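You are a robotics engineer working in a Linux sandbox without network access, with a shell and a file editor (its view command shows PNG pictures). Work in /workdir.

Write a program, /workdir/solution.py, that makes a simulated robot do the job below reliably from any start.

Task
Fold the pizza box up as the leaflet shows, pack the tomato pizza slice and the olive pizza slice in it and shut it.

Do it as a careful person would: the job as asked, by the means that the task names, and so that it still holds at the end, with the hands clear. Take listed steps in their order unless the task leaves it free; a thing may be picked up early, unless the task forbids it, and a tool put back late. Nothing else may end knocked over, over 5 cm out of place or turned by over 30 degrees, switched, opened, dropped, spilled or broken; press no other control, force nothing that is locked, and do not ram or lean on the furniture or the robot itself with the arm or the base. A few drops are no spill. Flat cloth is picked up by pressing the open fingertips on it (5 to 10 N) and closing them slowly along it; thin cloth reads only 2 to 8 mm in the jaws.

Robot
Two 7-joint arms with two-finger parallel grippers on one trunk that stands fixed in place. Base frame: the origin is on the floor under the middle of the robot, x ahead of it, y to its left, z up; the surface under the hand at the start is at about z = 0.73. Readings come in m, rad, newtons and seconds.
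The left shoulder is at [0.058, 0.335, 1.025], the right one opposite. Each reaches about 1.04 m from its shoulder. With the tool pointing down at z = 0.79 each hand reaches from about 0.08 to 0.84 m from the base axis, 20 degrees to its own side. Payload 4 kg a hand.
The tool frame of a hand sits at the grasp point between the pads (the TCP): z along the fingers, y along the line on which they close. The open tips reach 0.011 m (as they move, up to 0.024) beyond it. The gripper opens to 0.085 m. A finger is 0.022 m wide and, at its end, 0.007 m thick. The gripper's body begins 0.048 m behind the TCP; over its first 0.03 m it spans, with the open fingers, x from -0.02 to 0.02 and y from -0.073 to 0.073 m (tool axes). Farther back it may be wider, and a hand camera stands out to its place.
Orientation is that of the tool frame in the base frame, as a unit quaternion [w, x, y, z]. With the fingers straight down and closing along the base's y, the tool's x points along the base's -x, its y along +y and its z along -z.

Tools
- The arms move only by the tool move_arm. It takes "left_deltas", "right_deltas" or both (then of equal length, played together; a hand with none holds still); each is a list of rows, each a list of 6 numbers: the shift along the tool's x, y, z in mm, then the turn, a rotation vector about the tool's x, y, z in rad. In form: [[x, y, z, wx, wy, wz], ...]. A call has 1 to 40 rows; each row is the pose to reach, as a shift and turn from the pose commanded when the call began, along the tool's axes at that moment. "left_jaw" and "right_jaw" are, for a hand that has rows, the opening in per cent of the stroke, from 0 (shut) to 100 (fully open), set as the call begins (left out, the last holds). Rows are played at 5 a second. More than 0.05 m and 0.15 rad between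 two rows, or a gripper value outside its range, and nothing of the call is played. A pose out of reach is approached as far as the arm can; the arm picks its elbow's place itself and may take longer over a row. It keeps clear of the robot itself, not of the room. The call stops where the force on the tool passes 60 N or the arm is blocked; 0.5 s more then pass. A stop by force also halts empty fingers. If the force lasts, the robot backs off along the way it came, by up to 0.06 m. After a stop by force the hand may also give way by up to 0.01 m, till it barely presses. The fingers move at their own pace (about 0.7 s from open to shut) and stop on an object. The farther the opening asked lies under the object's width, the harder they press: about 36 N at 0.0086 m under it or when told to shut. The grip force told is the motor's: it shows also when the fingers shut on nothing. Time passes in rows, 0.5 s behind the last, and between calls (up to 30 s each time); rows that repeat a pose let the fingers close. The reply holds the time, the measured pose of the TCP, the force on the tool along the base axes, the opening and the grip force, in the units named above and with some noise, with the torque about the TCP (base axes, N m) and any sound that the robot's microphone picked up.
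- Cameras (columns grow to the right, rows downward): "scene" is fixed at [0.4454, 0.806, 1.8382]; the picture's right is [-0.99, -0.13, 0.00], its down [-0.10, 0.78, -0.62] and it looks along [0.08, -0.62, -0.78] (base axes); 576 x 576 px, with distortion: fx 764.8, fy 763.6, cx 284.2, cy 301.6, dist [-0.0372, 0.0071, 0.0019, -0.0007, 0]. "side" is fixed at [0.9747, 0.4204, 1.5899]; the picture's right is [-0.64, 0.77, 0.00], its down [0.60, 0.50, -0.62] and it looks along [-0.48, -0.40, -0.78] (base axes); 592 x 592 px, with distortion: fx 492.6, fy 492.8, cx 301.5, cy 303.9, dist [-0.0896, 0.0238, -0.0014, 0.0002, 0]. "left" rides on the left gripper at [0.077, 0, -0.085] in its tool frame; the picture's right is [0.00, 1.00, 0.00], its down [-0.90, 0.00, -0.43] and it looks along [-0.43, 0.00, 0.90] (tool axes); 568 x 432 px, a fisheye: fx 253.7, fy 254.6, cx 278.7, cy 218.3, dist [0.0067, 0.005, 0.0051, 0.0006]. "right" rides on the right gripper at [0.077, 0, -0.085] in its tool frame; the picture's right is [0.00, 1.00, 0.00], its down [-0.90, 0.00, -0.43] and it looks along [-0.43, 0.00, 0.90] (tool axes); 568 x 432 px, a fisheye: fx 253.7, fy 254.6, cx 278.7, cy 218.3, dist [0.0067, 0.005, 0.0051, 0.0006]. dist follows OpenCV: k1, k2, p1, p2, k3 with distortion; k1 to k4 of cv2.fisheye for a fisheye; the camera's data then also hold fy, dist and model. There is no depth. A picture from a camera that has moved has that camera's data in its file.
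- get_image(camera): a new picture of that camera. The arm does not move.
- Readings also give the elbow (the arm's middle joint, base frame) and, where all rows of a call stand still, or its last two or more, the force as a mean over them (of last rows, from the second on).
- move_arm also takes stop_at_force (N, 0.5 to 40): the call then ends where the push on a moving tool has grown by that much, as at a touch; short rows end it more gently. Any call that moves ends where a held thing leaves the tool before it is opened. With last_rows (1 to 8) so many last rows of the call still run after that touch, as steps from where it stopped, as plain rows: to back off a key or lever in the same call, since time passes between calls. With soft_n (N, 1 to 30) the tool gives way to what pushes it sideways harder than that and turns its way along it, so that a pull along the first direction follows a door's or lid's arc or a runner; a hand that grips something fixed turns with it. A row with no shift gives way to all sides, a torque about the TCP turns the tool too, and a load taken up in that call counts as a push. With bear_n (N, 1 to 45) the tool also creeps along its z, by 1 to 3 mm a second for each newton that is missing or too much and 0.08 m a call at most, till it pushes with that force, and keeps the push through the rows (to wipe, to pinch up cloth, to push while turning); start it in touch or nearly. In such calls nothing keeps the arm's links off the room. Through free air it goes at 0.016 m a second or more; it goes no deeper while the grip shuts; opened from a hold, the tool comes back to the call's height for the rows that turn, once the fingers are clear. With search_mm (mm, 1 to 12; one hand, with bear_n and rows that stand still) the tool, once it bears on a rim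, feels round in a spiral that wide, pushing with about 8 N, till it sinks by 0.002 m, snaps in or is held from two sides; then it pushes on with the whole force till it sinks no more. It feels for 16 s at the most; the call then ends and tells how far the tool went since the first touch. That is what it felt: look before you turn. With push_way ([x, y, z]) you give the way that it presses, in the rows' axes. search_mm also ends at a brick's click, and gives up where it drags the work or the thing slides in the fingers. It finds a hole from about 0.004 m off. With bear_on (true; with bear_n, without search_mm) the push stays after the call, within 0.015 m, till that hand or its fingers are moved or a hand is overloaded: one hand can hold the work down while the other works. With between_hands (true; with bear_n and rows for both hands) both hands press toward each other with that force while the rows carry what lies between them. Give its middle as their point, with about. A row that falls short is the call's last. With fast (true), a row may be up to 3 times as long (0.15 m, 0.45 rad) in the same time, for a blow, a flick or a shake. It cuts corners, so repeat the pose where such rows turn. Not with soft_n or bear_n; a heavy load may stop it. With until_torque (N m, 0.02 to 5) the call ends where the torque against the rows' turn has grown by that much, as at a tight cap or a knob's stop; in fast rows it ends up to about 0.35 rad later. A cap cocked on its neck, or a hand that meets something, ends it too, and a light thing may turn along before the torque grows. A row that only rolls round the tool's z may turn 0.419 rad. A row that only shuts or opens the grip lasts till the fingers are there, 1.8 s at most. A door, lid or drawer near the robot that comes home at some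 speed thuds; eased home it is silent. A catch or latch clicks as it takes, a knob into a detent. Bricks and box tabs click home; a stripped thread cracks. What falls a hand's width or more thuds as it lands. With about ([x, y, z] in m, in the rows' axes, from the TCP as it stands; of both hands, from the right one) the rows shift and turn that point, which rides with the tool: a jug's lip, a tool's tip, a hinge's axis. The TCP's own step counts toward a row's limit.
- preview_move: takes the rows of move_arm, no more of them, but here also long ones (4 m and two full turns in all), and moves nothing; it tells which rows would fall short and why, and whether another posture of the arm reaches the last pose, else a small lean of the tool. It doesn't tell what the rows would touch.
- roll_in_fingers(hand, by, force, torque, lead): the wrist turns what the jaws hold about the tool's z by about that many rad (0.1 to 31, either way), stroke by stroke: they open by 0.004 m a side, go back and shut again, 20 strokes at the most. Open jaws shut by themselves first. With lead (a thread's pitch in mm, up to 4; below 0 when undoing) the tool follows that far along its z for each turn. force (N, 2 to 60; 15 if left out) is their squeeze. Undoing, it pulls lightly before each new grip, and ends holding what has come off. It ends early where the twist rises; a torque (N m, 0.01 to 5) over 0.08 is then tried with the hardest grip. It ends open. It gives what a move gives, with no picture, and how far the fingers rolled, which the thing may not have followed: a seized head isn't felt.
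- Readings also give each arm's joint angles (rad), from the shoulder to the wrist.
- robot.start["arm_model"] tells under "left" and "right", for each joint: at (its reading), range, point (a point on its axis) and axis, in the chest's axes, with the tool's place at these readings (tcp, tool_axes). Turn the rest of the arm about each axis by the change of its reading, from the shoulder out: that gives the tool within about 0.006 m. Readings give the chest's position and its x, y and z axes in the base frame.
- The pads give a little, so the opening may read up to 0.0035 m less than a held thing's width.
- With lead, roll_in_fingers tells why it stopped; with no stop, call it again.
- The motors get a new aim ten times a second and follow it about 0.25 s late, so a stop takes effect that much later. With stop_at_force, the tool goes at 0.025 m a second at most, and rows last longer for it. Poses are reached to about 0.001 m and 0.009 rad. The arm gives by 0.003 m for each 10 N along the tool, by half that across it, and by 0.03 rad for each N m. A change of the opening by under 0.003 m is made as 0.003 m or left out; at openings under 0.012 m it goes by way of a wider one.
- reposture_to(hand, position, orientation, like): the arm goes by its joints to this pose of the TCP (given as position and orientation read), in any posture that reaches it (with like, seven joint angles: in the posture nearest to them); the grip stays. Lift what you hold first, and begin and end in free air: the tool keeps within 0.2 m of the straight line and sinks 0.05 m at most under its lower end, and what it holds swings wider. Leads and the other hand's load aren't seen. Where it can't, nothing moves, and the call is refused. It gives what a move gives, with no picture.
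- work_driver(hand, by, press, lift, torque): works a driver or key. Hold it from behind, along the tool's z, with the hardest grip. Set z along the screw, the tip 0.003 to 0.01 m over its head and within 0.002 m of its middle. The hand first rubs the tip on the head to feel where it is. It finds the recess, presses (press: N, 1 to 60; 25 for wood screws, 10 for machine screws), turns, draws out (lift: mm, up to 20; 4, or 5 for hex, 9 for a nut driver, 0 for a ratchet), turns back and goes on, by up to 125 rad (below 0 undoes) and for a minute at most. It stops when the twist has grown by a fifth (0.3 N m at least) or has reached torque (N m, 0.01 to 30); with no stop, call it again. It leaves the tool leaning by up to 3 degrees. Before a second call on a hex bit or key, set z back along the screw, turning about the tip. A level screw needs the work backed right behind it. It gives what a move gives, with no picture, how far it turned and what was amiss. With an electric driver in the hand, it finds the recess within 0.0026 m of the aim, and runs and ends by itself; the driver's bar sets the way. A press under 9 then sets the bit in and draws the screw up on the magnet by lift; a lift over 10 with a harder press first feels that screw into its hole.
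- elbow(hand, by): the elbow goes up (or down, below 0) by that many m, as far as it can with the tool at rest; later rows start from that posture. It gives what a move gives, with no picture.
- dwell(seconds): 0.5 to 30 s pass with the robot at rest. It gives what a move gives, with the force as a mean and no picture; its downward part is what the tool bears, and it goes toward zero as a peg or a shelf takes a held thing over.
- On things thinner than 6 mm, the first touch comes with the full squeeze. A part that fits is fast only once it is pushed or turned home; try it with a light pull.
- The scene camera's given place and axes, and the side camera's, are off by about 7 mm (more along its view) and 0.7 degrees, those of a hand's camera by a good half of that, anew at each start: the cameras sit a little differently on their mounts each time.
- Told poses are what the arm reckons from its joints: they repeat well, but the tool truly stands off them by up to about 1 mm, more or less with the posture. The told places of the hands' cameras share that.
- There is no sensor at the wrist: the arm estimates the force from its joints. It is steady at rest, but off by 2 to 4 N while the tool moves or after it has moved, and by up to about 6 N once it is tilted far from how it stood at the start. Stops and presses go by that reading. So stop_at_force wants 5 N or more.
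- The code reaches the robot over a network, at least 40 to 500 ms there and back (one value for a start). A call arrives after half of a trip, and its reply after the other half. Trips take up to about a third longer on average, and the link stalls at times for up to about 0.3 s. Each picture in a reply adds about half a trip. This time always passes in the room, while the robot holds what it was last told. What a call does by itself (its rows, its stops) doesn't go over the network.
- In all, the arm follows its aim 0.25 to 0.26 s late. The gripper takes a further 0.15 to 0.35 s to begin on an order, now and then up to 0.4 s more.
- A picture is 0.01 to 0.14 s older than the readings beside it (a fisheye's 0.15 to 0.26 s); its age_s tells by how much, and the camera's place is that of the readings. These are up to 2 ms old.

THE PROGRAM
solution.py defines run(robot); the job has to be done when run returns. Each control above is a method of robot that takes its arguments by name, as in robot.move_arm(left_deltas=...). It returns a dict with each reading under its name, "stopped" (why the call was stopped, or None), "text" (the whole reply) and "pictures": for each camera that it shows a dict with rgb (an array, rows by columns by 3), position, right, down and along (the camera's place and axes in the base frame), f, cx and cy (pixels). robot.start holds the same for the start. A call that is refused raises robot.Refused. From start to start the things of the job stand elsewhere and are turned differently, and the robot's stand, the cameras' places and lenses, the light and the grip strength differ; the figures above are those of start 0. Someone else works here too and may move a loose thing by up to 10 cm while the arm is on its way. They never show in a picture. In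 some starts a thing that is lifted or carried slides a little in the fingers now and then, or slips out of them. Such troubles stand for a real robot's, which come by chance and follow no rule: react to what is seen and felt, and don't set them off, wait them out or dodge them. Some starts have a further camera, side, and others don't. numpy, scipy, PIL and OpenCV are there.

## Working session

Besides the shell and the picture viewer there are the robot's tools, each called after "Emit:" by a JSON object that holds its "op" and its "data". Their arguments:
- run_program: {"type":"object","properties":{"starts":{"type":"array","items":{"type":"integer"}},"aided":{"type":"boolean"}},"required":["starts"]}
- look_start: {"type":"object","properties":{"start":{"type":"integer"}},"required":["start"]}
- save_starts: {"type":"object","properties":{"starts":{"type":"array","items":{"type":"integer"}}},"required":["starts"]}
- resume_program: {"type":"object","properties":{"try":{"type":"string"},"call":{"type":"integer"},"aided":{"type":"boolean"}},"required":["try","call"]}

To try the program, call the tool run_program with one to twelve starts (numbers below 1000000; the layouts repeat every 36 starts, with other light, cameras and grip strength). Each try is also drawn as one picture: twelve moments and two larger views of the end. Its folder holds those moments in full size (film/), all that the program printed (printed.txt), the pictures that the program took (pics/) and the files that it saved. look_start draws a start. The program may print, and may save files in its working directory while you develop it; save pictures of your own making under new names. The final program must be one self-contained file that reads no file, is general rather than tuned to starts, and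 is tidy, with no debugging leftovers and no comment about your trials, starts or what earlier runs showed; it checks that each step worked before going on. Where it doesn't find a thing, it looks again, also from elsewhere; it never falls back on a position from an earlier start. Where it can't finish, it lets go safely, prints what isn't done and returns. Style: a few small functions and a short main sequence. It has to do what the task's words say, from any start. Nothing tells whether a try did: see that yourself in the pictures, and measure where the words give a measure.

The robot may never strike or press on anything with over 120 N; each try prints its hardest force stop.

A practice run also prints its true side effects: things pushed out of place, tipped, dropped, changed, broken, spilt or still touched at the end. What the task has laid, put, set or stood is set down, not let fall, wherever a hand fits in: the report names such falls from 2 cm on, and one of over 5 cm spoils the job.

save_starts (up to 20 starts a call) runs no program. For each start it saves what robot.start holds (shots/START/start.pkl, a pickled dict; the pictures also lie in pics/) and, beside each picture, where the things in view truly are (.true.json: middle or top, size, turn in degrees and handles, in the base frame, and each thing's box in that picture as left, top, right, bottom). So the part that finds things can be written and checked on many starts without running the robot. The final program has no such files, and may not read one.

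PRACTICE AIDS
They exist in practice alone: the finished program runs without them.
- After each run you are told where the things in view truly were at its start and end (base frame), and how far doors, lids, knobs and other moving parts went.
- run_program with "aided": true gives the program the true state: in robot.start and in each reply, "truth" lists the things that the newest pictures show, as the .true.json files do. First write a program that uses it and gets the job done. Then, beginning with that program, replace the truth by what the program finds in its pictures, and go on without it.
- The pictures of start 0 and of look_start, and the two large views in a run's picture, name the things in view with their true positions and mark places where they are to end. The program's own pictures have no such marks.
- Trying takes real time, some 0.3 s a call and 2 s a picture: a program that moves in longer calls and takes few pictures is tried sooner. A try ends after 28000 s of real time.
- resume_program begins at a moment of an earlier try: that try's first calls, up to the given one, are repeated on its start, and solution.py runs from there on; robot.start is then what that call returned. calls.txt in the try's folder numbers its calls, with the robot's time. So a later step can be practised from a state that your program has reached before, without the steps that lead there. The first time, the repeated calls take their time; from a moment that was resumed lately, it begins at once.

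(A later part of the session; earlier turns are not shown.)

Emit:
{"op": "run_program", "data": {"starts": [55,64,89,63], "aided": true}}

```text
start 55: the program ran to its end; ended at 546 s after 357 calls; force stops 0; side effects: none; picture: runs/042_start55/film.png
truly, at the start (base frame, m): pizza box middle [0.417, -0.125, 0.731], turned 165.0 degrees; tomato pizza slice middle [0.478, 0.149, 0.751], turned -53.0 degrees; pizza box inside top [0.417, -0.126, 0.732], turned 165.0 degrees; olive pizza slice middle [0.412, 0.095, 0.752], turned -48.0 degrees; bottle pump middle [0.501, 0.47, 0.796], turned 0.0 degrees; serving board middle [0.445, 0.122, 0.737], turned -141.0 degrees; pizza box back wall middle [0.386, -0.242, 0.731], turned to 0.0 degrees (shut 90.0, open 0.0); pizza box left side middle [0.53, -0.156, 0.731], turned to -0.0 degrees (shut 90.0, open 0.0); pizza box left back ear middle [0.498, -0.271, 0.731], turned to 0.0 degrees (shut 90.0, open 0.0); palm brush middle [0.58, 0.475, 0.774], turned 90.0 degrees; pizza box leaflet middle [0.692, -0.134, 0.863], turned -86.0 degrees; pizza box right side middle [0.304, -0.094, 0.731], turned to 0.0 degrees (shut 90.0, open 0.0); pizza box right back ear middle [0.273, -0.21, 0.731], turned to 0.0 degrees (shut 90.0, open 0.0); pizza box inner wall middle [0.463, 0.046, 0.731], turned to 0.0 degrees (shut 90.0, open 0.0); pizza box front wall middle [0.449, -0.009, 0.731], turned to -0.1 degrees (shut 90.0, open 0.0); pizza box wall top middle [0.456, 0.019, 0.731], turned to 0.0 degrees (shut 90.0, open 0.0)
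truly, at the end (base frame, m): pizza box middle [0.375, -0.246, 0.731], turned 174.0 degrees; tomato pizza slice middle [0.4, 0.034, 0.751], turned -49.0 degrees; pizza box inside top [0.375, -0.248, 0.732], turned 174.0 degrees; olive pizza slice middle [0.337, -0.024, 0.752], turned -44.0 degrees; pizza box lid middle [0.351, -0.483, 0.731], turned to 0.0 degrees (shut 90.0, open 0.0); pizza box front wall middle [0.387, -0.126, 0.731], turned to 0.0 degrees (shut 90.0, open 0.0); pizza box wall top middle [0.39, -0.098, 0.731], turned to -0.0 degrees (shut 90.0, open 0.0); pizza box right front ear middle [0.271, -0.114, 0.731], turned to -0.0 degrees (shut 90.0, open 0.0); pizza box back wall middle [0.362, -0.366, 0.731], turned to -0.0 degrees (shut 90.0, open 0.0); pizza box inner wall middle [0.393, -0.07, 0.731], turned to -0.0 degrees (shut 90.0, open 0.0); pizza box right lid wing middle [0.242, -0.476, 0.731], turned to 0.3 degrees (shut 90.0, open 0.0); pizza box left lid wing middle [0.458, -0.498, 0.731], turned to 0.2 degrees (shut 90.0, open 0.0); pizza box right side middle [0.258, -0.235, 0.731], turned to 0.2 degrees (shut 90.0, open 0.0); pizza box right back ear middle [0.246, -0.354, 0.731], turned to 0.1 degrees (shut 90.0, open 0.0); serving board middle [0.368, 0.005, 0.737], turned -137.0 degrees; pizza box lid flap middle [0.339, -0.595, 0.731], turned to 0.2 degrees (shut 90.0, open 0.0)
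truly, parts that move: pizza box back wall turns from 90 (shut) to 0 (open) degrees: 0 at the start, 0 to 0 on the way, -0 at the end; pizza box left side turns from 90 (shut) to 0 (open) degrees: -0 at the start, -0 to 0.3 on the way, 0.2 at the end; pizza box left back ear turns from 90 (shut) to 0 (open) degrees: 0 at the start, 0 to 0.2 on the way, 0.2 at the end; pizza box right side turns from 90 (shut) to 0 (open) degrees: 0 at the start, 0 to 0.2 on the way, 0.2 at the end; pizza box right back ear turns from 90 (shut) to 0 (open) degrees: 0 at the start, 0 to 0.1 on the way, 0.1 at the end; pizza box inner wall turns from 90 (shut) to 0 (open) degrees: 0 at the start, -0.1 to 0 on the way, -0 at the end; pizza box front wall turns from 90 (shut) to 0 (open) degrees: -0.1 at the start, -0.1 to 0 on the way, 0 at the end; pizza box wall top turns from 90 (shut) to 0 (open) degrees: 0 at the start, 0 to 0 on the way, -0 at the end

start 64: the program ran to its end; ended at 112 s after 60 calls; force stops 0; side effects: none; picture: runs/042_start64/film.png
truly, at the start (base frame, m): pizza box middle [0.401, -0.299, 0.731], turned -173.0 degrees; tomato pizza slice middle [0.401, 0.097, 0.75], turned 55.0 degrees; pizza box inside top [0.401, -0.3, 0.732], turned -173.0 degrees; olive pizza slice middle [0.473, 0.05, 0.75], turned 60.0 degrees; pizza box left back ear middle [0.532, -0.403, 0.731], turned to 0.0 degrees (shut 90.0, open 0.0); pizza box back wall middle [0.416, -0.418, 0.731], turned to -0.0 degrees (shut 90.0, open 0.0); pizza box left side middle [0.517, -0.284, 0.731], turned to 0.0 degrees (shut 90.0, open 0.0); pizza box leaflet middle [0.724, -0.328, 0.863], turned -103.0 degrees; serving board middle [0.437, 0.073, 0.736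], turned -33.0 degrees; pizza box left lid wing middle [0.539, -0.524, 0.731], turned to 0.0 degrees (shut 90.0, open 0.0); pizza box lid middle [0.431, -0.534, 0.731], turned to 0.0 degrees (shut 90.0, open 0.0); pizza box inner wall middle [0.378, -0.123, 0.731], turned to -0.0 degrees (shut 90.0, open 0.0); pizza box right back ear middle [0.3, -0.433, 0.731], turned to 0.0 degrees (shut 90.0, open 0.0); pizza box wall top middle [0.382, -0.151, 0.731], turned to -0.0 degrees (shut 90.0, open 0.0); pizza box right side middle [0.285, -0.314, 0.731], turned to 0.0 degrees (shut 90.0, open 0.0); pizza box left front ear middle [0.501, -0.163, 0.731], turned to -0.0 degrees (shut 90.0, open 0.0)
truly, at the end (base frame, m): pizza box middle [0.401, -0.306, 0.731], turned -179.0 degrees; tomato pizza slice middle [0.401, 0.097, 0.75], turned 55.0 degrees; pizza box inside top [0.401, -0.307, 0.732], turned -179.0 degrees; olive pizza slice middle [0.473, 0.05, 0.75], turned 60.0 degrees; pizza box right front ear middle [0.298, -0.187, 0.756], turned to -7.8 degrees (shut 90.0, open 0.0); pizza box right back ear middle [0.304, -0.428, 0.756], turned to -7.8 degrees (shut 90.0, open 0.0); pizza box front wall middle [0.398, -0.185, 0.731], turned to -0.0 degrees (shut 90.0, open 0.0); pizza box lid middle [0.406, -0.543, 0.731], turned to -0.0 degrees (shut 90.0, open 0.0); pizza box wall top middle [0.397, -0.157, 0.731], turned to -0.0 degrees (shut 90.0, open 0.0); pizza box right side middle [0.305, -0.308, 0.757], turned to 79.3 degrees (shut 90.0, open 0.0); pizza box left front ear middle [0.498, -0.182, 0.756], turned to -8.3 degrees (shut 90.0, open 0.0); pizza box inner wall middle [0.397, -0.129, 0.731], turned to -0.0 degrees (shut 90.0, open 0.0); pizza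 box back wall middle [0.404, -0.426, 0.731], turned to 0.0 degrees (shut 90.0, open 0.0); pizza box right lid wing middle [0.298, -0.55, 0.731], turned to 0.2 degrees (shut 90.0, open 0.0); pizza box left back ear middle [0.503, -0.423, 0.756], turned to -8.3 degrees (shut 90.0, open 0.0); pizza box left side middle [0.497, -0.303, 0.757], turned to 79.5 degrees (shut 90.0, open 0.0)
truly, parts that move: pizza box left back ear turns from 90 (shut) to 0 (open) degrees: 0 at the start, -25.4 to 0.2 on the way, -8.3 at the end; pizza box back wall turns from 90 (shut) to 0 (open) degrees: -0 at the start, -0 to 0.1 on the way, 0 at the end; pizza box left side turns from 90 (shut) to 0 (open) degrees: 0 at the start, 0 to 148.7 on the way, 79.5 at the end; pizza box left lid wing turns from 90 (shut) to 0 (open) degrees: 0 at the start, 0 to 0.2 on the way, 0.2 at the end; pizza box lid turns from 90 (shut) to 0 (open) degrees: 0 at the start, -0.1 to 0 on the way, -0 at the end; pizza box inner wall turns from 90 (shut) to 0 (open) degrees: -0 at the start, -0 to -0 on the way, -0 at the end; pizza box right back ear turns from 90 (shut) to 0 (open) degrees: 0 at the start, -24.8 to 0.1 on the way, -7.8 at the end; pizza box wall top turns from 90 (shut) to 0 (open) degrees: -0 at the start, -0 to -0 on the way, -0 at the end

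start 89: the program ran to its end; ended at 129 s after 70 calls; force stops 0; side effects: none; picture: runs/042_start89/film.png
truly, at the start (base frame, m): pizza box middle [0.572, -0.018, 0.731], turned -153.0 degrees; tomato pizza slice middle [0.582, 0.353, 0.75], turned 4.0 degrees; pizza box inside top [0.572, -0.019, 0.732], turned -153.0 degrees; olive pizza slice middle [0.591, 0.268, 0.75], turned 9.0 degrees; serving board middle [0.586, 0.31, 0.736], turned -84.0 degrees; bottle pump middle [0.651, 0.62, 0.796], turned 0.0 degrees; pizza box right back ear middle [0.522, -0.178, 0.731], turned to 0.0 degrees (shut 90.0, open 0.0); pizza box right side middle [0.467, -0.072, 0.731], turned to 0.0 degrees (shut 90.0, open 0.0); pizza box back wall middle [0.627, -0.126, 0.731], turned to -0.0 degrees (shut 90.0, open 0.0); pizza box right lid wing middle [0.585, -0.283, 0.731], turned to 0.0 degrees (shut 90.0, open 0.0); pizza box lid middle [0.68, -0.23, 0.731], turned to 0.0 degrees (shut 90.0, open 0.0); pizza box inner wall middle [0.491, 0.139, 0.731], turned to -0.0 degrees (shut 90.0, open 0.0); pizza box right front ear middle [0.412, 0.037, 0.731], turned to -0.0 degrees (shut 90.0, open 0.0); pizza box left back ear middle [0.73, -0.072, 0.731], turned to 0.0 degrees (shut 90.0, open 0.0); palm brush middle [0.73, 0.625, 0.774], turned 90.0 degrees; pizza box front wall middle [0.517, 0.089, 0.731], turned to -0.0 degrees (shut 90.0, open 0.0)
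truly, at the end (base frame, m): pizza box middle [0.501, -0.054, 0.731], turned -180.0 degrees; tomato pizza slice middle [0.582, 0.353, 0.75], turned 4.0 degrees; pizza box inside top [0.501, -0.055, 0.732], turned -180.0 degrees; olive pizza slice middle [0.591, 0.268, 0.75], turned 9.0 degrees; pizza box right front ear middle [0.401, 0.067, 0.756], turned to -7.7 degrees (shut 90.0, open 0.0); pizza box front wall middle [0.501, 0.067, 0.731], turned to 0.0 degrees (shut 90.0, open 0.0); pizza box right back ear middle [0.402, -0.174, 0.756], turned to -7.7 degrees (shut 90.0, open 0.0); pizza box wall top middle [0.501, 0.095, 0.731], turned to -0.0 degrees (shut 90.0, open 0.0); pizza box lid middle [0.502, -0.291, 0.731], turned to 0.0 degrees (shut 90.0, open 0.0); pizza box right side middle [0.405, -0.054, 0.757], turned to 79.5 degrees (shut 90.0, open 0.0); pizza box left front ear middle [0.6, 0.068, 0.756], turned to -6.2 degrees (shut 90.0, open 0.0); pizza box inner wall middle [0.501, 0.123, 0.731], turned to -0.0 degrees (shut 90.0, open 0.0); pizza box back wall middle [0.502, -0.174, 0.731], turned to -0.0 degrees (shut 90.0, open 0.0); pizza box right lid wing middle [0.394, -0.296, 0.731], turned to 0.1 degrees (shut 90.0, open 0.0); pizza box left back ear middle [0.6, -0.173, 0.756], turned to -6.2 degrees (shut 90.0, open 0.0); pizza box left side middle [0.597, -0.053, 0.757], turned to 79.4 degrees (shut 90.0, open 0.0)
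truly, parts that move: pizza box right back ear turns from 90 (shut) to 0 (open) degrees: 0 at the start, -24.6 to 0.4 on the way, -7.7 at the end; pizza box right side turns from 90 (shut) to 0 (open) degrees: 0 at the start, 0 to 148.4 on the way, 79.5 at the end; pizza box back wall turns from 90 (shut) to 0 (open) degrees: -0 at the start, -0 to 0.1 on the way, -0 at the end; pizza box right lid wing turns from 90 (shut) to 0 (open) degrees: 0 at the start, -0.1 to 0.1 on the way, 0.1 at the end; pizza box lid turns from 90 (shut) to 0 (open) degrees: 0 at the start, -0.1 to 0 on the way, 0 at the end; pizza box inner wall turns from 90 (shut) to 0 (open) degrees: -0 at the start, -0 to -0 on the way, -0 at the end; pizza box right front ear turns from 90 (shut) to 0 (open) degrees: -0 at the start, -24.7 to 0.3 on the way, -7.7 at the end; pizza box left back ear turns from 90 (shut) to 0 (open) degrees: 0 at the start, -21.9 to 0.3 on the way, -6.2 at the end

start 63: the program ran to its end; ended at 184 s after 98 calls; force stops 0; side effects: none; picture: runs/042_start63/film.png
truly, at the start (base frame, m): pizza box middle [0.493, -0.16, 0.731], turned 39.0 degrees; tomato pizza slice middle [0.411, 0.23, 0.75], turned 179.0 degrees; pizza box inside top [0.493, -0.159, 0.732], turned 39.0 degrees; olive pizza slice middle [0.41, 0.316, 0.75], turned -176.0 degrees; pizza box front wall middle [0.569, -0.255, 0.731], turned to -0.0 degrees (shut 90.0, open 0.0); pizza box left side middle [0.402, -0.234, 0.731], turned to 0.0 degrees (shut 90.0, open 0.0); pizza box left front ear middle [0.478, -0.328, 0.731], turned to -0.0 degrees (shut 90.0, open 0.0); pizza box wall top middle [0.586, -0.277, 0.731], turned to -0.0 degrees (shut 90.0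, open 0.0); pizza box inner wall middle [0.604, -0.299, 0.731], turned to -0.0 degrees (shut 90.0, open 0.0); pizza box right side middle [0.585, -0.087, 0.731], turned to -0.0 degrees (shut 90.0, open 0.0); pizza box right front ear middle [0.66, -0.182, 0.731], turned to -0.0 degrees (shut 90.0, open 0.0); pizza box back wall middle [0.418, -0.066, 0.731], turned to -0.0 degrees (shut 90.0, open 0.0); pizza box left back ear middle [0.327, -0.14, 0.731], turned to 0.0 degrees (shut 90.0, open 0.0); serving board middle [0.411, 0.273, 0.736], turned 91.0 degrees; pizza box right back ear middle [0.51, 0.006, 0.731], turned to 0.0 degrees (shut 90.0, open 0.0); pizza box right lid wing middle [0.427, 0.096, 0.731], turned to 0.0 degrees (shut 90.0, open 0.0)
truly, at the end (base frame, m): pizza box middle [0.46, -0.081, 0.731], turned 176.0 degrees; tomato pizza slice middle [0.411, 0.23, 0.75], turned 179.0 degrees; pizza box inside top [0.46, -0.082, 0.732], turned 176.0 degrees; olive pizza slice middle [0.41, 0.316, 0.75], turned -176.0 degrees; pizza box right front ear middle [0.37, 0.047, 0.756], turned to -5.8 degrees (shut 90.0, open 0.0); pizza box front wall middle [0.469, 0.039, 0.731], turned to 0.0 degrees (shut 90.0, open 0.0); pizza box lid middle [0.442, -0.318, 0.731], turned to 0.0 degrees (shut 90.0, open 0.0); pizza box right side middle [0.364, -0.074, 0.757], turned to 79.2 degrees (shut 90.0, open 0.0); pizza box right back ear middle [0.353, -0.193, 0.756], turned to -5.8 degrees (shut 90.0, open 0.0); pizza box wall top middle [0.471, 0.068, 0.731], turned to -0.0 degrees (shut 90.0, open 0.0); pizza box back wall middle [0.451, -0.201, 0.731], turned to -0.0 degrees (shut 90.0, open 0.0); pizza box inner wall middle [0.473, 0.096, 0.731],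 turned to -0.0 degrees (shut 90.0, open 0.0); pizza box left front ear middle [0.568, 0.033, 0.756], turned to -7.1 degrees (shut 90.0, open 0.0); pizza box left back ear middle [0.55, -0.208, 0.756], turned to -7.1 degrees (shut 90.0, open 0.0); pizza box right lid wing middle [0.334, -0.314, 0.731], turned to 0.3 degrees (shut 90.0, open 0.0); pizza box left side middle [0.555, -0.088, 0.757], turned to 79.7 degrees (shut 90.0, open 0.0)
truly, parts that move: pizza box front wall turns from 90 (shut) to 0 (open) degrees: -0 at the start, -0 to 0.1 on the way, 0 at the end; pizza box left side turns from 90 (shut) to 0 (open) degrees: 0 at the start, 0 to 147.9 on the way, 79.7 at the end; pizza box left front ear turns from 90 (shut) to 0 (open) degrees: -0 at the start, -23.1 to 0.3 on the way, -7.1 at the end; pizza box wall top turns from 90 (shut) to 0 (open) degrees: -0 at the start, -0 to -0 on the way, -0 at the end; pizza box inner wall turns from 90 (shut) to 0 (open) degrees: -0 at the start, -0 to -0 on the way, -0 at the end; pizza box right side turns from 90 (shut) to 0 (open) degrees: -0 at the start, -0 to 147 on the way, 79.2 at the end; pizza box right front ear turns from 90 (shut) to 0 (open) degrees: -0 at the start, -20.7 to 0.5 on the way, -5.8 at the end; pizza box back wall turns from 90 (shut) to 0 (open) degrees: -0 at the start, -0 to 0.2 on the way, -0 at the end
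```

```bash
cd /workdir; ls; ls p w runs | head -150; wc -l p/*.py
```

```text
log.txt
p
pics
runs
shots
solution.py
start0
w
p:
a_geo.py
b_vis.py
c_vis.py
d_arm.py
e_job.py
f_steps.py

runs:
003_start0
004_start0
005_start4
006_start4
007_start4
008_start4
009_start4
010_start4
011_start4
012_start4
013_start4
014_start4
015_start4
016_start4
017_start4
018_start4
019_start4
020_start4
021_start4
022_start4
023_start4
024_start4
025_start4
026_start4
027_start4
028_start4
029_start4
030_start4
031_start4
032_start4
033_start4
034_start4
035_start4
036_start4
037_start4
038_start4
039_start4
040_start4
041_start101
041_start125
041_start46
041_start55
041_start63
041_start64
041_start68
041_start89
042_start55
042_start63
042_start64
042_start89

w:
a.png
b.png
chk.py
core.py
cstat.py
dbg.py
e1.py
e2.py
e3.py
e4.py
e5.py
e6.py
e7.py
e8.py
kin.py
lay.py
leaf.py
lib.py
m_scene_0.png
m_scene_1.png
m_scene_2.png
m_side_0.png
m_side_1.png
m_side_2.png
mk.py
mont.py
off.py
q.py
st.py
summ.py
t1.py
tv.py
tv2.py
tv3.py
tv4.py
tv5.py
tv6.py
tv7.py
  116 p/a_geo.py
  184 p/b_vis.py
   56 p/c_vis.py
  111 p/d_arm.py
   90 p/e_job.py
  375 p/f_steps.py
  932 total
```

```bash
cd /workdir; cat p/a_geo.py p/b_vis.py p/c_vis.py
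```

```text
"""Fold a pizza box, pack two slices in it and shut it.

Lengths are in mm, angles in degrees, poses are 4 x 4 matrices. The box frame has its origin on
the table under the middle of the base, Y toward the lid and Z up. The box is folded with its
lid to the robot's right, so that X points at the robot.
"""
import re
from collections import namedtuple
from functools import partial

import cv2
import numpy as np
from scipy.optimize import least_squares
from scipy.spatial.transform import Rotation

TABLE, BENCH_END = 730.0, 450
HANDS = ("left", "right")
X, Y, Z = np.eye(3)


class Trouble(Exception):
    """A step cannot go on as planned."""


# ---------------------------------------------------------------- geometry

def sin(degrees):
    return np.sin(np.radians(degrees))


def cos(degrees):
    return np.cos(np.radians(degrees))


def wrap(degrees, lowest=-180, period=360):
    return (degrees - lowest) % period + lowest


def shift(offset):
    pose = np.eye(4)
    pose[:3, 3] = offset
    return pose


def turn(degrees):
    """The pose turned by a rotation vector."""
    pose = np.eye(4)
    pose[:3, :3] = cv2.Rodrigues(np.radians(degrees, dtype=float))[0]
    return pose


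def turn_of(pose):
    return np.degrees(Rotation.from_matrix(pose[:3, :3]).as_rotvec())


def apply(pose, points):
    return np.asarray(points) @ pose[:3, :3].T + pose[:3, 3]


def on_table(x, y, yaw):
    return shift((x, y, TABLE)) @ turn(yaw * Z)


def finger(tip, camera=180, lean=0, gap=0):
    """The tool's pose with its finger ends at `tip`, its camera toward the azimuth `camera`,
    the hand leaning toward +Y by `lean` and the jaws open by `gap`."""
    overhang = np.sqrt(57.15 ** 2 - (gap / 2 - 5.4) ** 2) - 32.4
    return shift(tip) @ turn(-lean * X) @ turn(camera * Z) @ turn(180 * X) @ shift(-overhang * Z)


# ---------------------------------------------------------------- the blank

Panel = namedtuple("Panel", "parent hinge outward outline")
BACK_HINGE, WALL, LID = 94.7, 52.0, 181.5


def strip(parent, y0, half0, y1, half1):
    """A panel that lies across the blank's middle line, hinged at y0."""
    outline = [(-half0, y0), (half0, y0), (half1, y1), (-half1, y1)]
    return Panel(parent, y0 * Y, np.sign(y1 - y0) * Y, np.array(outline, float))


def blank():
    panels = {"base": strip(None, -94.6, 91, BACK_HINGE, 91),
              "front wall": strip("base", -94.6, 90, -146.8, 90),
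              "wall top": strip("front wall", -146.8, 89, -151.4, 89),
              "inner wall": strip("wall top", -151.4, 88, -201.5, 85),
              "back wall": strip("base", BACK_HINGE, 90, BACK_HINGE + WALL, 90),
              "lid": strip("back wall", BACK_HINGE + WALL, 87.3, 328.2, 87.3),
              "flap": strip("lid", 328.2, 82, 372.4, 71)}
    side = np.array([(91, -92.2), (142, -92.2), (142, 92.2), (91, 92.2)])
    ear = np.array([(92, 92.2), (140.7, 92.2), (140.7, 129), (131, 149.6), (92, 149.6)])
    wing = np.array([(87.3, 151), (103, 159), (115, 171), (124, 186), (131, 203), (131, 305.5), (87.3, 324)])
    for name, s in (("near", 1), ("far", -1)):
        panels[f"{name} side"] = Panel("base", 91 * s * X, s * X, side * (s, 1))
        panels[f"{name} wing"] = Panel("lid", 87.3 * s * X, s * X, wing * (s, 1))
        for end, t in (("back", 1), ("front", -1)):
            panels[f"{name} {end} ear"] = Panel(f"{name} side", 92.2 * t * Y, t * Y, ear * (s, t) - (0, 1))
    return panels


PANELS = blank()


def folded(frame, angles):
    """The corners of every panel in the base frame, with the hinges at these angles."""
    poses, corners = {None: frame @ shift(0.75 * Z)}, []
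    for name, panel in PANELS.items():
        poses[name] = poses[panel.parent]
        if angles.get(name):
            fold = turn(angles[name] * np.cross(panel.outward, Z))
            poses[name] = poses[name] @ shift(panel.hinge) @ fold @ shift(-panel.hinge)
        corners.append(panel.outline @ poses[name][:3, :2].T + poses[name][:3, 3])
    return corners


# ---------------------------------------------------------------- seeing

CARD_TINT = 0.42  # by how much log(red / blue) of the card lies above that of the table


def table_tint(picture):
    """The tint that is frequent in the picture together with the tint of card."""
    rgb = cv2.GaussianBlur(picture["rgb"].astype(np.float32), (0, 0), 1.5)
    rgb = rgb[rgb.min(2) > 30]
    counts, bins = np.histogram(np.log(rgb[:, 0] / rgb[:, 2]), np.arange(-0.3, 1.3, 0.02))
    counts, apart = np.convolve(counts, [1, 2, 3, 2, 1], "same"), round(CARD_TINT / 0.02)
    return bins[np.argmax(counts[:-apart] * counts[apart:].astype(float))] + 0.01


class View:
    """A picture of a hand's camera. `tint` is 0 on the table and 1 on card."""

    def __init__(self, hand, picture, mount, white):
        self.hand, self.picture, self.white = hand, picture, white
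        self.told = shift(1000 * np.array(picture["position"]))
        self.told[:3, :3] = Rotation.from_matrix(
            np.column_stack([picture[axis] for axis in ("right", "down", "along")])).as_matrix()
        self.camera = self.mounted(mount)
        self.rgb = cv2.GaussianBlur(picture["rgb"].astype(np.float32), (0, 0), 0.7) + 1
        down, across = np.indices(self.rgb.shape[:2])
        down, across = (down - picture["cy"]) / picture["f"], abs(across - picture["cx"]) / picture["f"]
        self.rgb[(down > 0.27) | (down > 0.07) & (across < 0.16)] = np.nan
        self.tint = (np.log(self.rgb[..., 0] / self.rgb[..., 2]) - white) / CARD_TINT
        self.tint[~(self.rgb.max(2) > 32) | (self.tint > 1.6)] = np.nan

    def mounted(self, mount):
        return self.told @ shift(mount[:3]) @ turn(mount[3:])

    def sample(self, image, xy, z=TABLE):
        """The image's values at a two-dimensional array of places on a level plane."""
        rays = apply(np.linalg.inv(self.camera), np.dstack([xy, np.full(xy.shape[:2], z)]))
        radius = np.hypot(rays[..., 0], rays[..., 1]) + 1e-9
        angle = np.arctan2(radius, rays[..., 2])
        scale = angle * np.polyval([*self.picture["dist"][::-1], 1], angle ** 2) / radius
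        u = self.picture["f"] * scale * rays[..., 0] + self.picture["cx"]
        v = self.picture["fy"] * scale * rays[..., 1] + self.picture["cy"]
        u[angle > 1.15] = -9
        return cv2.remap(image, np.float32(u), np.float32(v), cv2.INTER_LINEAR, borderValue=[np.nan] * 4)

    def evidence(self, xy):
        """+1 where card is seen, -1 where the table is, 0 where neither."""
        return np.nan_to_num(np.clip(4 * self.sample(self.tint, xy) - 2, -1, 1))


def cast(camera, points):
    """Where the rays from a camera through these points meet the table."""
    eye = camera[:3, 3]
    return eye[:2] + (points[:, :2] - eye[:2]) * (eye[2] - TABLE) / np.maximum(eye[2] - points[:, 2:], 10)


def grid(middle, half, step):
    """Places in a square; the rows run along y."""
    offsets = np.arange(-half, half + step / 2, step)
    return np.dstack(np.meshgrid(middle[0] + offsets, middle[1] + offsets))


def paint(polygons, places):
    """1 at the places of a grid that these polygons cover."""
    mask, step = np.zeros(places.shape[:2], np.float32), places[0, 1, 0] - places[0, 0, 0]
    for polygon in polygons:
        cv2.fillConvexPoly(mask, np.int32((polygon - places[0, 0]) / step * 16), 1, shift=4)
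    return mask


def silhouette(view, place, angles):
    return [cast(view.camera, corners) for corners in folded(on_table(*place), angles)]


def best_match(evidence, places, templates):
    """The score and the (x, y, yaw) at which one of the templates, given by yaw, fits best."""
    best = (-np.inf, None)
    for yaw, template in templates:
        scores = cv2.filter2D(evidence, -1, template, borderType=cv2.BORDER_CONSTANT)
        index = np.unravel_index(scores.argmax(), scores.shape)
        if scores[index] > best[0]:
            best = (scores[index], np.array([*places[index], yaw]))
    return best


def search_box(views, place, angles, yaws):
    """The box's rough place, from where its silhouette covers the most card and the least table."""
    places = grid(place[:2], 600, 5)
    evidence = np.float32(sum(view.evidence(places) for view in views))

    def template(yaw):
        mask = sum(paint(silhouette(view, (*place[:2], yaw), angles), grid(place[:2], 400, 5)) for view in views)
        return 1.5 * mask - 0.5 * cv2.dilate(mask, np.ones((7, 7)))
    return best_match(evidence, places, ((yaw, template(yaw)) for yaw in yaws))[1]


def search_angle(views, place, angles, name, candidates):
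    """The angle of one hinge that explains the views best; the first candidate wins a tie."""
    places = grid(apply(on_table(*place), 85 * Y), 400, 2.5)
    evidence = [view.evidence(places) for view in views]
    scores = np.array([sum((paint(silhouette(view, place, {**angles, name: angle}), places) * seen).sum()
                           for view, seen in zip(views, evidence)) for angle in candidates])
    return candidates[np.argmax(scores > scores.max() - 15)]


def rim():
    """Points along the edges of all panels: each lies a share of the way between two corners."""
    rows, first = [], 0
    for panel in PANELS.values():
        for i, corner in enumerate(panel.outline):
            j = (i + 1) % len(panel.outline)
            count = int(np.linalg.norm(panel.outline[j] - corner) / 7)
            rows += [(first + i, first + j, (k + 1) / (count + 1)) for k in range(count)]
        first += len(panel.outline)
    start, end, share = np.array(rows).T
    return start.astype(int), end.astype(int), share[:, None]


def rim_points(corners, which=slice(None), table=rim()):
    start, end, share = (column[which] for column in table)
    corners = np.vstack(corners)
    along = corners[end] - corners[start]
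    return corners[start] + share * along, along


def find_edges(view, place, angles, reach):
    """Where the card's edge is seen within `reach` of the silhouette.

    Returns the indices of the rim points, their outward normals and the edge in the camera's frame."""
    corners = folded(on_table(*place), angles)
    points, along = rim_points(corners)
    flat = cast(view.camera, points)
    normal = (cast(view.camera, points + along / 100) - flat)[:, ::-1] * (1, -1)
    normal /= np.linalg.norm(normal, axis=1, keepdims=True) + 1e-9
    places = grid(np.mean(flat, axis=0), 500, 2)
    mask = paint(silhouette(view, place, angles), places)

    def covered(distance):
        cells = np.rint((flat + distance * normal - places[0, 0]) / 2).astype(int).clip(0, len(mask) - 1)
        return mask[cells[:, 1], cells[:, 0]] > 0
    normal[covered(5)] *= -1
    which = np.flatnonzero(covered(-5) & ~covered(5) & ~covered(9))
    offsets = np.arange(-reach - 4, reach + 4.1, 0.5)
    profile = view.sample(view.tint, flat[which, None] + offsets[:, None] * normal[which, None])
    means = np.lib.stride_tricks.sliding_window_view(profile, 8, axis=1).mean(2)
    inner, outer = means[:, :-9], means[:, 9:]
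    drop = np.where((inner > 0.5) & (outer < 0.5), inner - outer, 0)
    weight = np.clip(drop - 0.8 * drop.max(1, keepdims=True), 0, None) + 1e-9
    offset = weight @ offsets[8:-8] / weight.sum(1)
    good = (drop.max(1) > 0.4) & (abs(offset) < reach - 1)
    edge = np.c_[flat[which] + offset[:, None] * normal[which], np.full(len(which), TABLE)]
    return which[good], normal[which[good]], apply(np.linalg.inv(view.camera), edge[good])


def fit_box(views, place, angles, mounts=None):
    """Fit the box's place and bent hinges, and the cameras' `mounts` if given, to the card's edges.

    Returns the place, the angles, the mounts and how many points of the rim agree with the fit."""
    names = [name for name in angles if angles[name]]
    first = np.r_[place, 0, [angles[name] for name in names], [0.0] * (12 if mounts else 0)]
    leeway = np.r_[99, 99, 99, 1, [10] * len(names), [4, 4, 6, 0.5, 0.5, 0.5] * (2 if mounts else 0)]

    def unpack(values):
        return values[:3], {**angles, **dict(zip(names, values[4:]))}, \
            mounts and dict(zip(HANDS, values[-12:].reshape(2, 6)))

    def misses(values, edges):
        place, angles, mounts = unpack(values)
        corners, rows = folded(on_table(*place), angles), []
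        for view, (which, normal, edge) in zip(views, edges):
            camera = view.mounted(mounts[view.hand]) if mounts else view.camera
            gap = cast(camera, apply(camera, edge)) - cast(camera, rim_points(corners, which)[0])
            rows.append((gap * normal).sum(1) - values[3])
        return np.concatenate([(values - first) / leeway, *rows])

    values = first
    for reach in (24, 16, 10, 6):
        edges = [find_edges(view, *unpack(values)[:2], reach) for view in views]
        values = least_squares(misses, values, args=(edges,), loss="cauchy", f_scale=reach / 5,
                               x_scale=np.minimum(leeway, 4), max_nfev=20).x
        for view in views if mounts else ():
            view.camera = view.mounted(unpack(values)[2][view.hand])
    return *unpack(values), abs(misses(values, edges)[len(first):])


Slice = namedtuple("Slice", "place redness")
SLICE = np.array([(-62.5, -27, 0), (62.5, -27, 0), (62.5, 27, 0), (-62.5, 27, 0)])


def slice_mask(place, places, margin=0):
    return paint([apply(on_table(*place), SLICE + margin * np.sign(SLICE))[:, :2]], places)


def slice_templates(yaws, step):
    """For each yaw, weights that give the mean over a slice less the mean around it."""
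    for yaw in yaws:
        inner, outer = (slice_mask((0, 0, yaw), grid((0, 0), 84, step), margin) for margin in (-step / 2, 8))
        yield yaw, inner / inner.sum() - (outer - inner) / (outer - inner).sum()


def find_slices(view, middle, half):
    """The slices in a square of the table, told by their toppings' speckles of red and green."""
    places, found = grid(middle, half, 3), []
    rgb = view.sample(view.rgb, places, TABLE + 22)
    red = np.log(rgb[..., 0] / rgb[..., 1])
    warm = np.uint8((rgb[..., 0] > 1.3 * np.exp(view.white) * rgb[..., 2]) & (places[..., 1] < BENCH_END))
    warm = cv2.erode(cv2.morphologyEx(warm, cv2.MORPH_CLOSE, np.ones((7, 7))), np.ones((7, 7)))
    speckle = np.minimum(np.nan_to_num(abs(red - cv2.GaussianBlur(red, (5, 5), 2))) / 0.07, 1) * warm
    for _ in range(2):
        score, place = best_match(speckle, places, slice_templates(range(0, 180, 9), 3))
        if score > 0.2:
            found.append(measure_slice(view, place))
            speckle[slice_mask(found[-1].place, places, 12) > 0] = 0
    return found


def measure_slice(view, place):
    """Fit a rectangle to the slice's warm colour."""
    places = grid(place[:2], 100, 1)
    rgb = view.sample(view.rgb, places, TABLE + 24)
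    warmth = np.nan_to_num(rgb[..., 0] - np.exp(view.white) * rgb[..., 2])
    warmth = cv2.morphologyEx(warmth, cv2.MORPH_CLOSE, cv2.getStructuringElement(cv2.MORPH_ELLIPSE, (17, 17)))
    for spread in (16, 3):
        level = np.median(warmth[slice_mask(place, places, -8) > 0]) + 1
        evidence = np.clip(warmth / level - 0.6, 0, 0.3) * slice_mask(place, places, 24)
        place = best_match(evidence, places, slice_templates(place[2] + np.linspace(-spread, spread, 7), 1))[1]
    topping = np.nansum(rgb[slice_mask(place, places, -12) > 0], axis=0) + 1
    return Slice(place, topping[0] / topping[1])


def table_edge(views, y):
    """The x of the last long step from dark to bright in front of the robot."""
    places = grid((300, y), 400, 2)[:, 125:245]
    light = np.log(np.vstack([view.sample(view.rgb, places)[..., 0] for view in views]))
    rise = np.ma.median(np.ma.masked_invalid(light[:, 5:] - light[:, :-5]), axis=0).filled(0)
    steps = np.flatnonzero(rise > 0.1)
    if not len(steps):
        raise Trouble("the table's edge is not seen")
    return places[0, steps[-1], 0]
```

```bash
cd /workdir; cat p/d_arm.py p/e_job.py
```

```text
# ---------------------------------------------------------------- moving

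LOWEST_AZIMUTH = {"left": 150, "right": -150}  # each wrist turns once round from here
ELBOW_UP = [0.3, 0.3, 0.0, 1.55, 0.0, 1.35, -0.3]


def lean_and_azimuth(hand, pose):
    """How a hand leans from the vertical, as a rotation vector, and where its camera points."""
    axis = np.cross(-Z, pose[:3, 2])
    lean = axis / (np.linalg.norm(axis) + 1e-12) * np.degrees(np.arctan2(np.linalg.norm(axis), -pose[2, 2]))
    x, y = (turn(-lean) @ pose)[:2, 0]
    return np.r_[lean, wrap(np.degrees(np.arctan2(y, x)), LOWEST_AZIMUTH[hand])]


class Arms:
    """Leads the hands along paths of poses in the base frame."""

    def __init__(self, robot):
        self.robot, self.reading, self.clicks = robot, robot.start, 0
        self.aim = {hand: self.felt(hand) for hand in HANDS}

    def felt(self, hand):
        pose = shift(1000 * np.array(self.reading[f"{hand}_position"]))
        pose[:3, :3] = Rotation.from_quat(np.roll(self.reading[f"{hand}_orientation"], -1)).as_matrix()
        return pose

    def gap(self, hand):
        return 1000 * self.reading[f"{hand}_gripper_width"]

    def rows(self, paths, speed, spin):
        rows, last = [], self.aim
        for poses in zip(*(np.reshape(path, (-1, 4, 4)) for path in paths.values())):
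            steps = {hand: np.linalg.inv(last[hand]) @ pose for hand, pose in zip(paths, poses)}
            seconds = max(max(np.linalg.norm(step[:3, 3]) / speed, np.linalg.norm(turn_of(step)) / spin)
                          for step in steps.values())
            count = max(1, int(np.ceil(5 * seconds)))
            rows += [{hand: last[hand] @ shift(step[:3, 3] * k / count) @ turn(turn_of(step) * k / count)
                      for hand, step in steps.items()} for k in range(1, count + 1)]
            last = rows[-1]
        return rows

    def play(self, rows, gap, options):
        for hand in rows[0]:
            steps = [np.linalg.inv(self.aim[hand]) @ row[hand] for row in rows]
            options[f"{hand}_deltas"] = [[*step[:3, 3], *np.radians(turn_of(step))] for step in steps]
            if gap is not None:
                options[f"{hand}_jaw"] = gap / 0.85
        self.reading = self.robot.move_arm(**options)
        self.clicks += sum(line.count("click") for line in self.reading["text"].split("\n") if "heard" in line)
        return self.reading["stopped"]

    def move(self, paths, speed=200, spin=38, gap=None, rest=0, pushing=False, **options):
        """Follow a pose or a list of poses with each hand named in `paths`; False if stopped at a touch.

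        A hand that is `pushing` may lag behind its aim. One that is free and ends off its aim
        shows that the robot's own aim has shifted, as it does in bearing down."""
        rows = self.rows(paths, speed, spin)
        rows += rows[-1:] * rest
        while rows:
            batch, rows = rows[:40], rows[40:]
            stopped = self.play(batch, gap, dict(options))
            for hand, pose in batch[-1].items():
                miss = self.felt(hand)[:3, 3] - pose[:3, 3]
                short = f"{hand} hand out of reach" in self.reading["text"] and np.linalg.norm(miss) > 4
                self.aim[hand] = self.felt(hand) if stopped or short else \
                    shift(miss * (abs(miss) > 2) * (not pushing)) @ pose
                stopped = stopped or short and f"the {hand} hand cannot reach"
            if stopped and "left the tool" in stopped:
                row = re.search(r"row (\d+)", stopped)
                rest_of_path = batch[int(row[1]) - 1 if row else -1:] + rows
                rows = self.rows({hand: [row[hand] for row in rest_of_path] for hand in paths}, 200, 40)
            elif stopped and "stop_at_force" in options:
                return False
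            elif stopped:
                raise Trouble(stopped)
        return True

    def travel(self, goals, **options):
        """Go through free air, turning each wrist the way that its joint allows."""
        for last_try in (False, True):
            paths = {}
            for hand, goal in goals.items():
                ends = [np.r_[pose[:3, 3], lean_and_azimuth(hand, pose)] for pose in (self.aim[hand], goal)]
                paths[hand] = [shift(v[:3]) @ turn(v[3:6]) @ turn(v[6] * Z) @ turn(180 * X)
                               for v in np.linspace(*ends, 4)[1:]]
            try:
                return self.move(paths, **options)
            except Trouble as trouble:
                if last_try or "cannot reach" not in str(trouble):
                    raise

    def lift(self, hands, height=120, speed=200):
        """Raise the hands straight up, so that their fingers end about this high over the table."""
        self.move({hand: shift(max(TABLE + height + 24 - self.aim[hand][2, 3], 0) * Z) @ self.aim[hand]
                   for hand in hands}, speed)

    def grip(self, hand, gap, rest=4):
        self.move({hand: self.aim[hand]}, gap=gap, rest=rest, pushing=True)

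    def bear(self, hand, newtons=30):
        """Press straight down, and keep pressing until the hand is moved."""
        self.move({hand: self.aim[hand]}, rest=4, pushing=True,
                  bear_n=newtons, bear_on=True, push_way=list(-self.aim[hand][2, :3]))

    def reposture(self, hand, pose, like):
        quaternion = np.roll(Rotation.from_matrix(pose[:3, :3]).as_quat(), 1)
        self.reading = self.robot.reposture_to(hand=hand, position=list(pose[:3, 3] / 1000),
                                               orientation=list(quaternion), like=list(like))
        self.aim[hand] = self.felt(hand)


# ---------------------------------------------------------------- what is known of the table

FOLDS = (90, 100, 80, 70, 60, 50, 40, 30, 20, 0)


class Job:
    """The arms, the cameras and what has been seen of the box."""

    def __init__(self, robot):
        self.robot, self.arms = robot, Arms(robot)
        self.mounts, self.whites = dict.fromkeys(HANDS, np.zeros(6)), {}
        self.place, self.angles = np.array([450.0, -150, 180]), dict.fromkeys(PANELS, 0)
        self.edge = self.board = None

    @property
    def box(self):
        return on_table(*self.place)

    def at(self, tip, camera=180, lean=0, gap=0):
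        """A finger's pose, given in the box frame."""
        return self.box @ finger(tip, camera, lean, gap)

    def view(self, hand):
        picture = self.robot.get_image(camera=hand)["pictures"][hand]
        if hand not in self.whites:
            self.whites[hand] = table_tint(picture)
        return View(hand, picture, self.mounts[hand], self.whites[hand])

    def see(self, hands, hinges=()):
        """Find the box and the angles of these hinges from where the hands are."""
        views = [self.view(hand) for hand in hands]
        place, angles = self.place, dict(self.angles)
        for again in (False, True):
            for name in hinges:
                angles[name] = search_angle(views, place, angles, name, FOLDS)
            if not again:
                place = search_box(views, place, angles, place[2] + np.arange(-40, 41, 4))
        place, angles, _, misses = fit_box(views, place, angles)
        if (misses < 2).sum() < 25 * len(views):
            raise Trouble("the box is not seen")
        self.place, self.angles = place, angles

    def look(self, hinges=()):
        """Clear the box with both hands and see it from above; if that fails, from higher up."""
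        for height in (200, 320):
            self.arms.lift(HANDS, height - 90)
            spots = {"left": (self.place[0] - 30, self.place[1] + 100), "right": (self.place[0] - 30, self.place[1] - 200)}
            self.arms.travel({hand: finger((*spot, TABLE + height), 0) for hand, spot in spots.items()}, gap=0)
            try:
                return self.see(HANDS, hinges)
            except Trouble:
                if height == 320:
                    raise

    def hold(self, holder, spot, lean, worker, hover, camera=180):
        """Press the card down at `spot` with one hand and bring the other to the pose `hover`, from where it looks."""
        above, on = (self.at((*spot, z), camera, lean) for z in (80, 5 + 7 * abs(sin(lean))))
        self.arms.travel({holder: above, worker: hover}, gap=0)
        self.confirm(worker)
        self.arms.move({holder: on}, 120)
        self.arms.bear(holder)

    def confirm(self, hand):
        """Make sure that the box still lies where it was seen."""
        before = self.place
        self.see([hand])
        if np.any(abs(self.place - before) > (8, 8, 3)):
            raise Trouble("the box has moved")


def survey(job):
    """See the flat blank with the cameras turned both ways, which also tells how they sit on the hands."""
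    arms, views = job.arms, []
    arms.move({hand: shift(40 * Z) @ arms.aim[hand] for hand in HANDS}, gap=0)
    for camera, x in ((180, 470), (0, None)):
        for hand, y in zip(HANDS, (130, -250)):
            like = job.robot.start[f"{hand}_joint angles"] if camera else ELBOW_UP
            arms.reposture(hand, finger((x or job.place[0] - 20, y, TABLE + 320), camera), like)
        views += [job.view(hand) for hand in HANDS]
        job.place = search_box(views[-2:], job.place, {}, range(0, 360, 4))
    job.place, _, job.mounts, misses = fit_box(views, job.place, {}, mounts=True)
    if len(misses) < 300 or np.mean(misses < 1.5) < 0.85:
        raise Trouble("the views of the blank do not agree")
    job.edge = table_edge(views, job.place[1])
    slices = max((find_slices(view, (480, 100), 360) for view in views[::2]), key=len)
    if not slices:
        raise Trouble("the slices are not seen")
    job.board = min(apply(on_table(*piece.place), SLICE)[:, 1].min() for piece in slices) - 22
```

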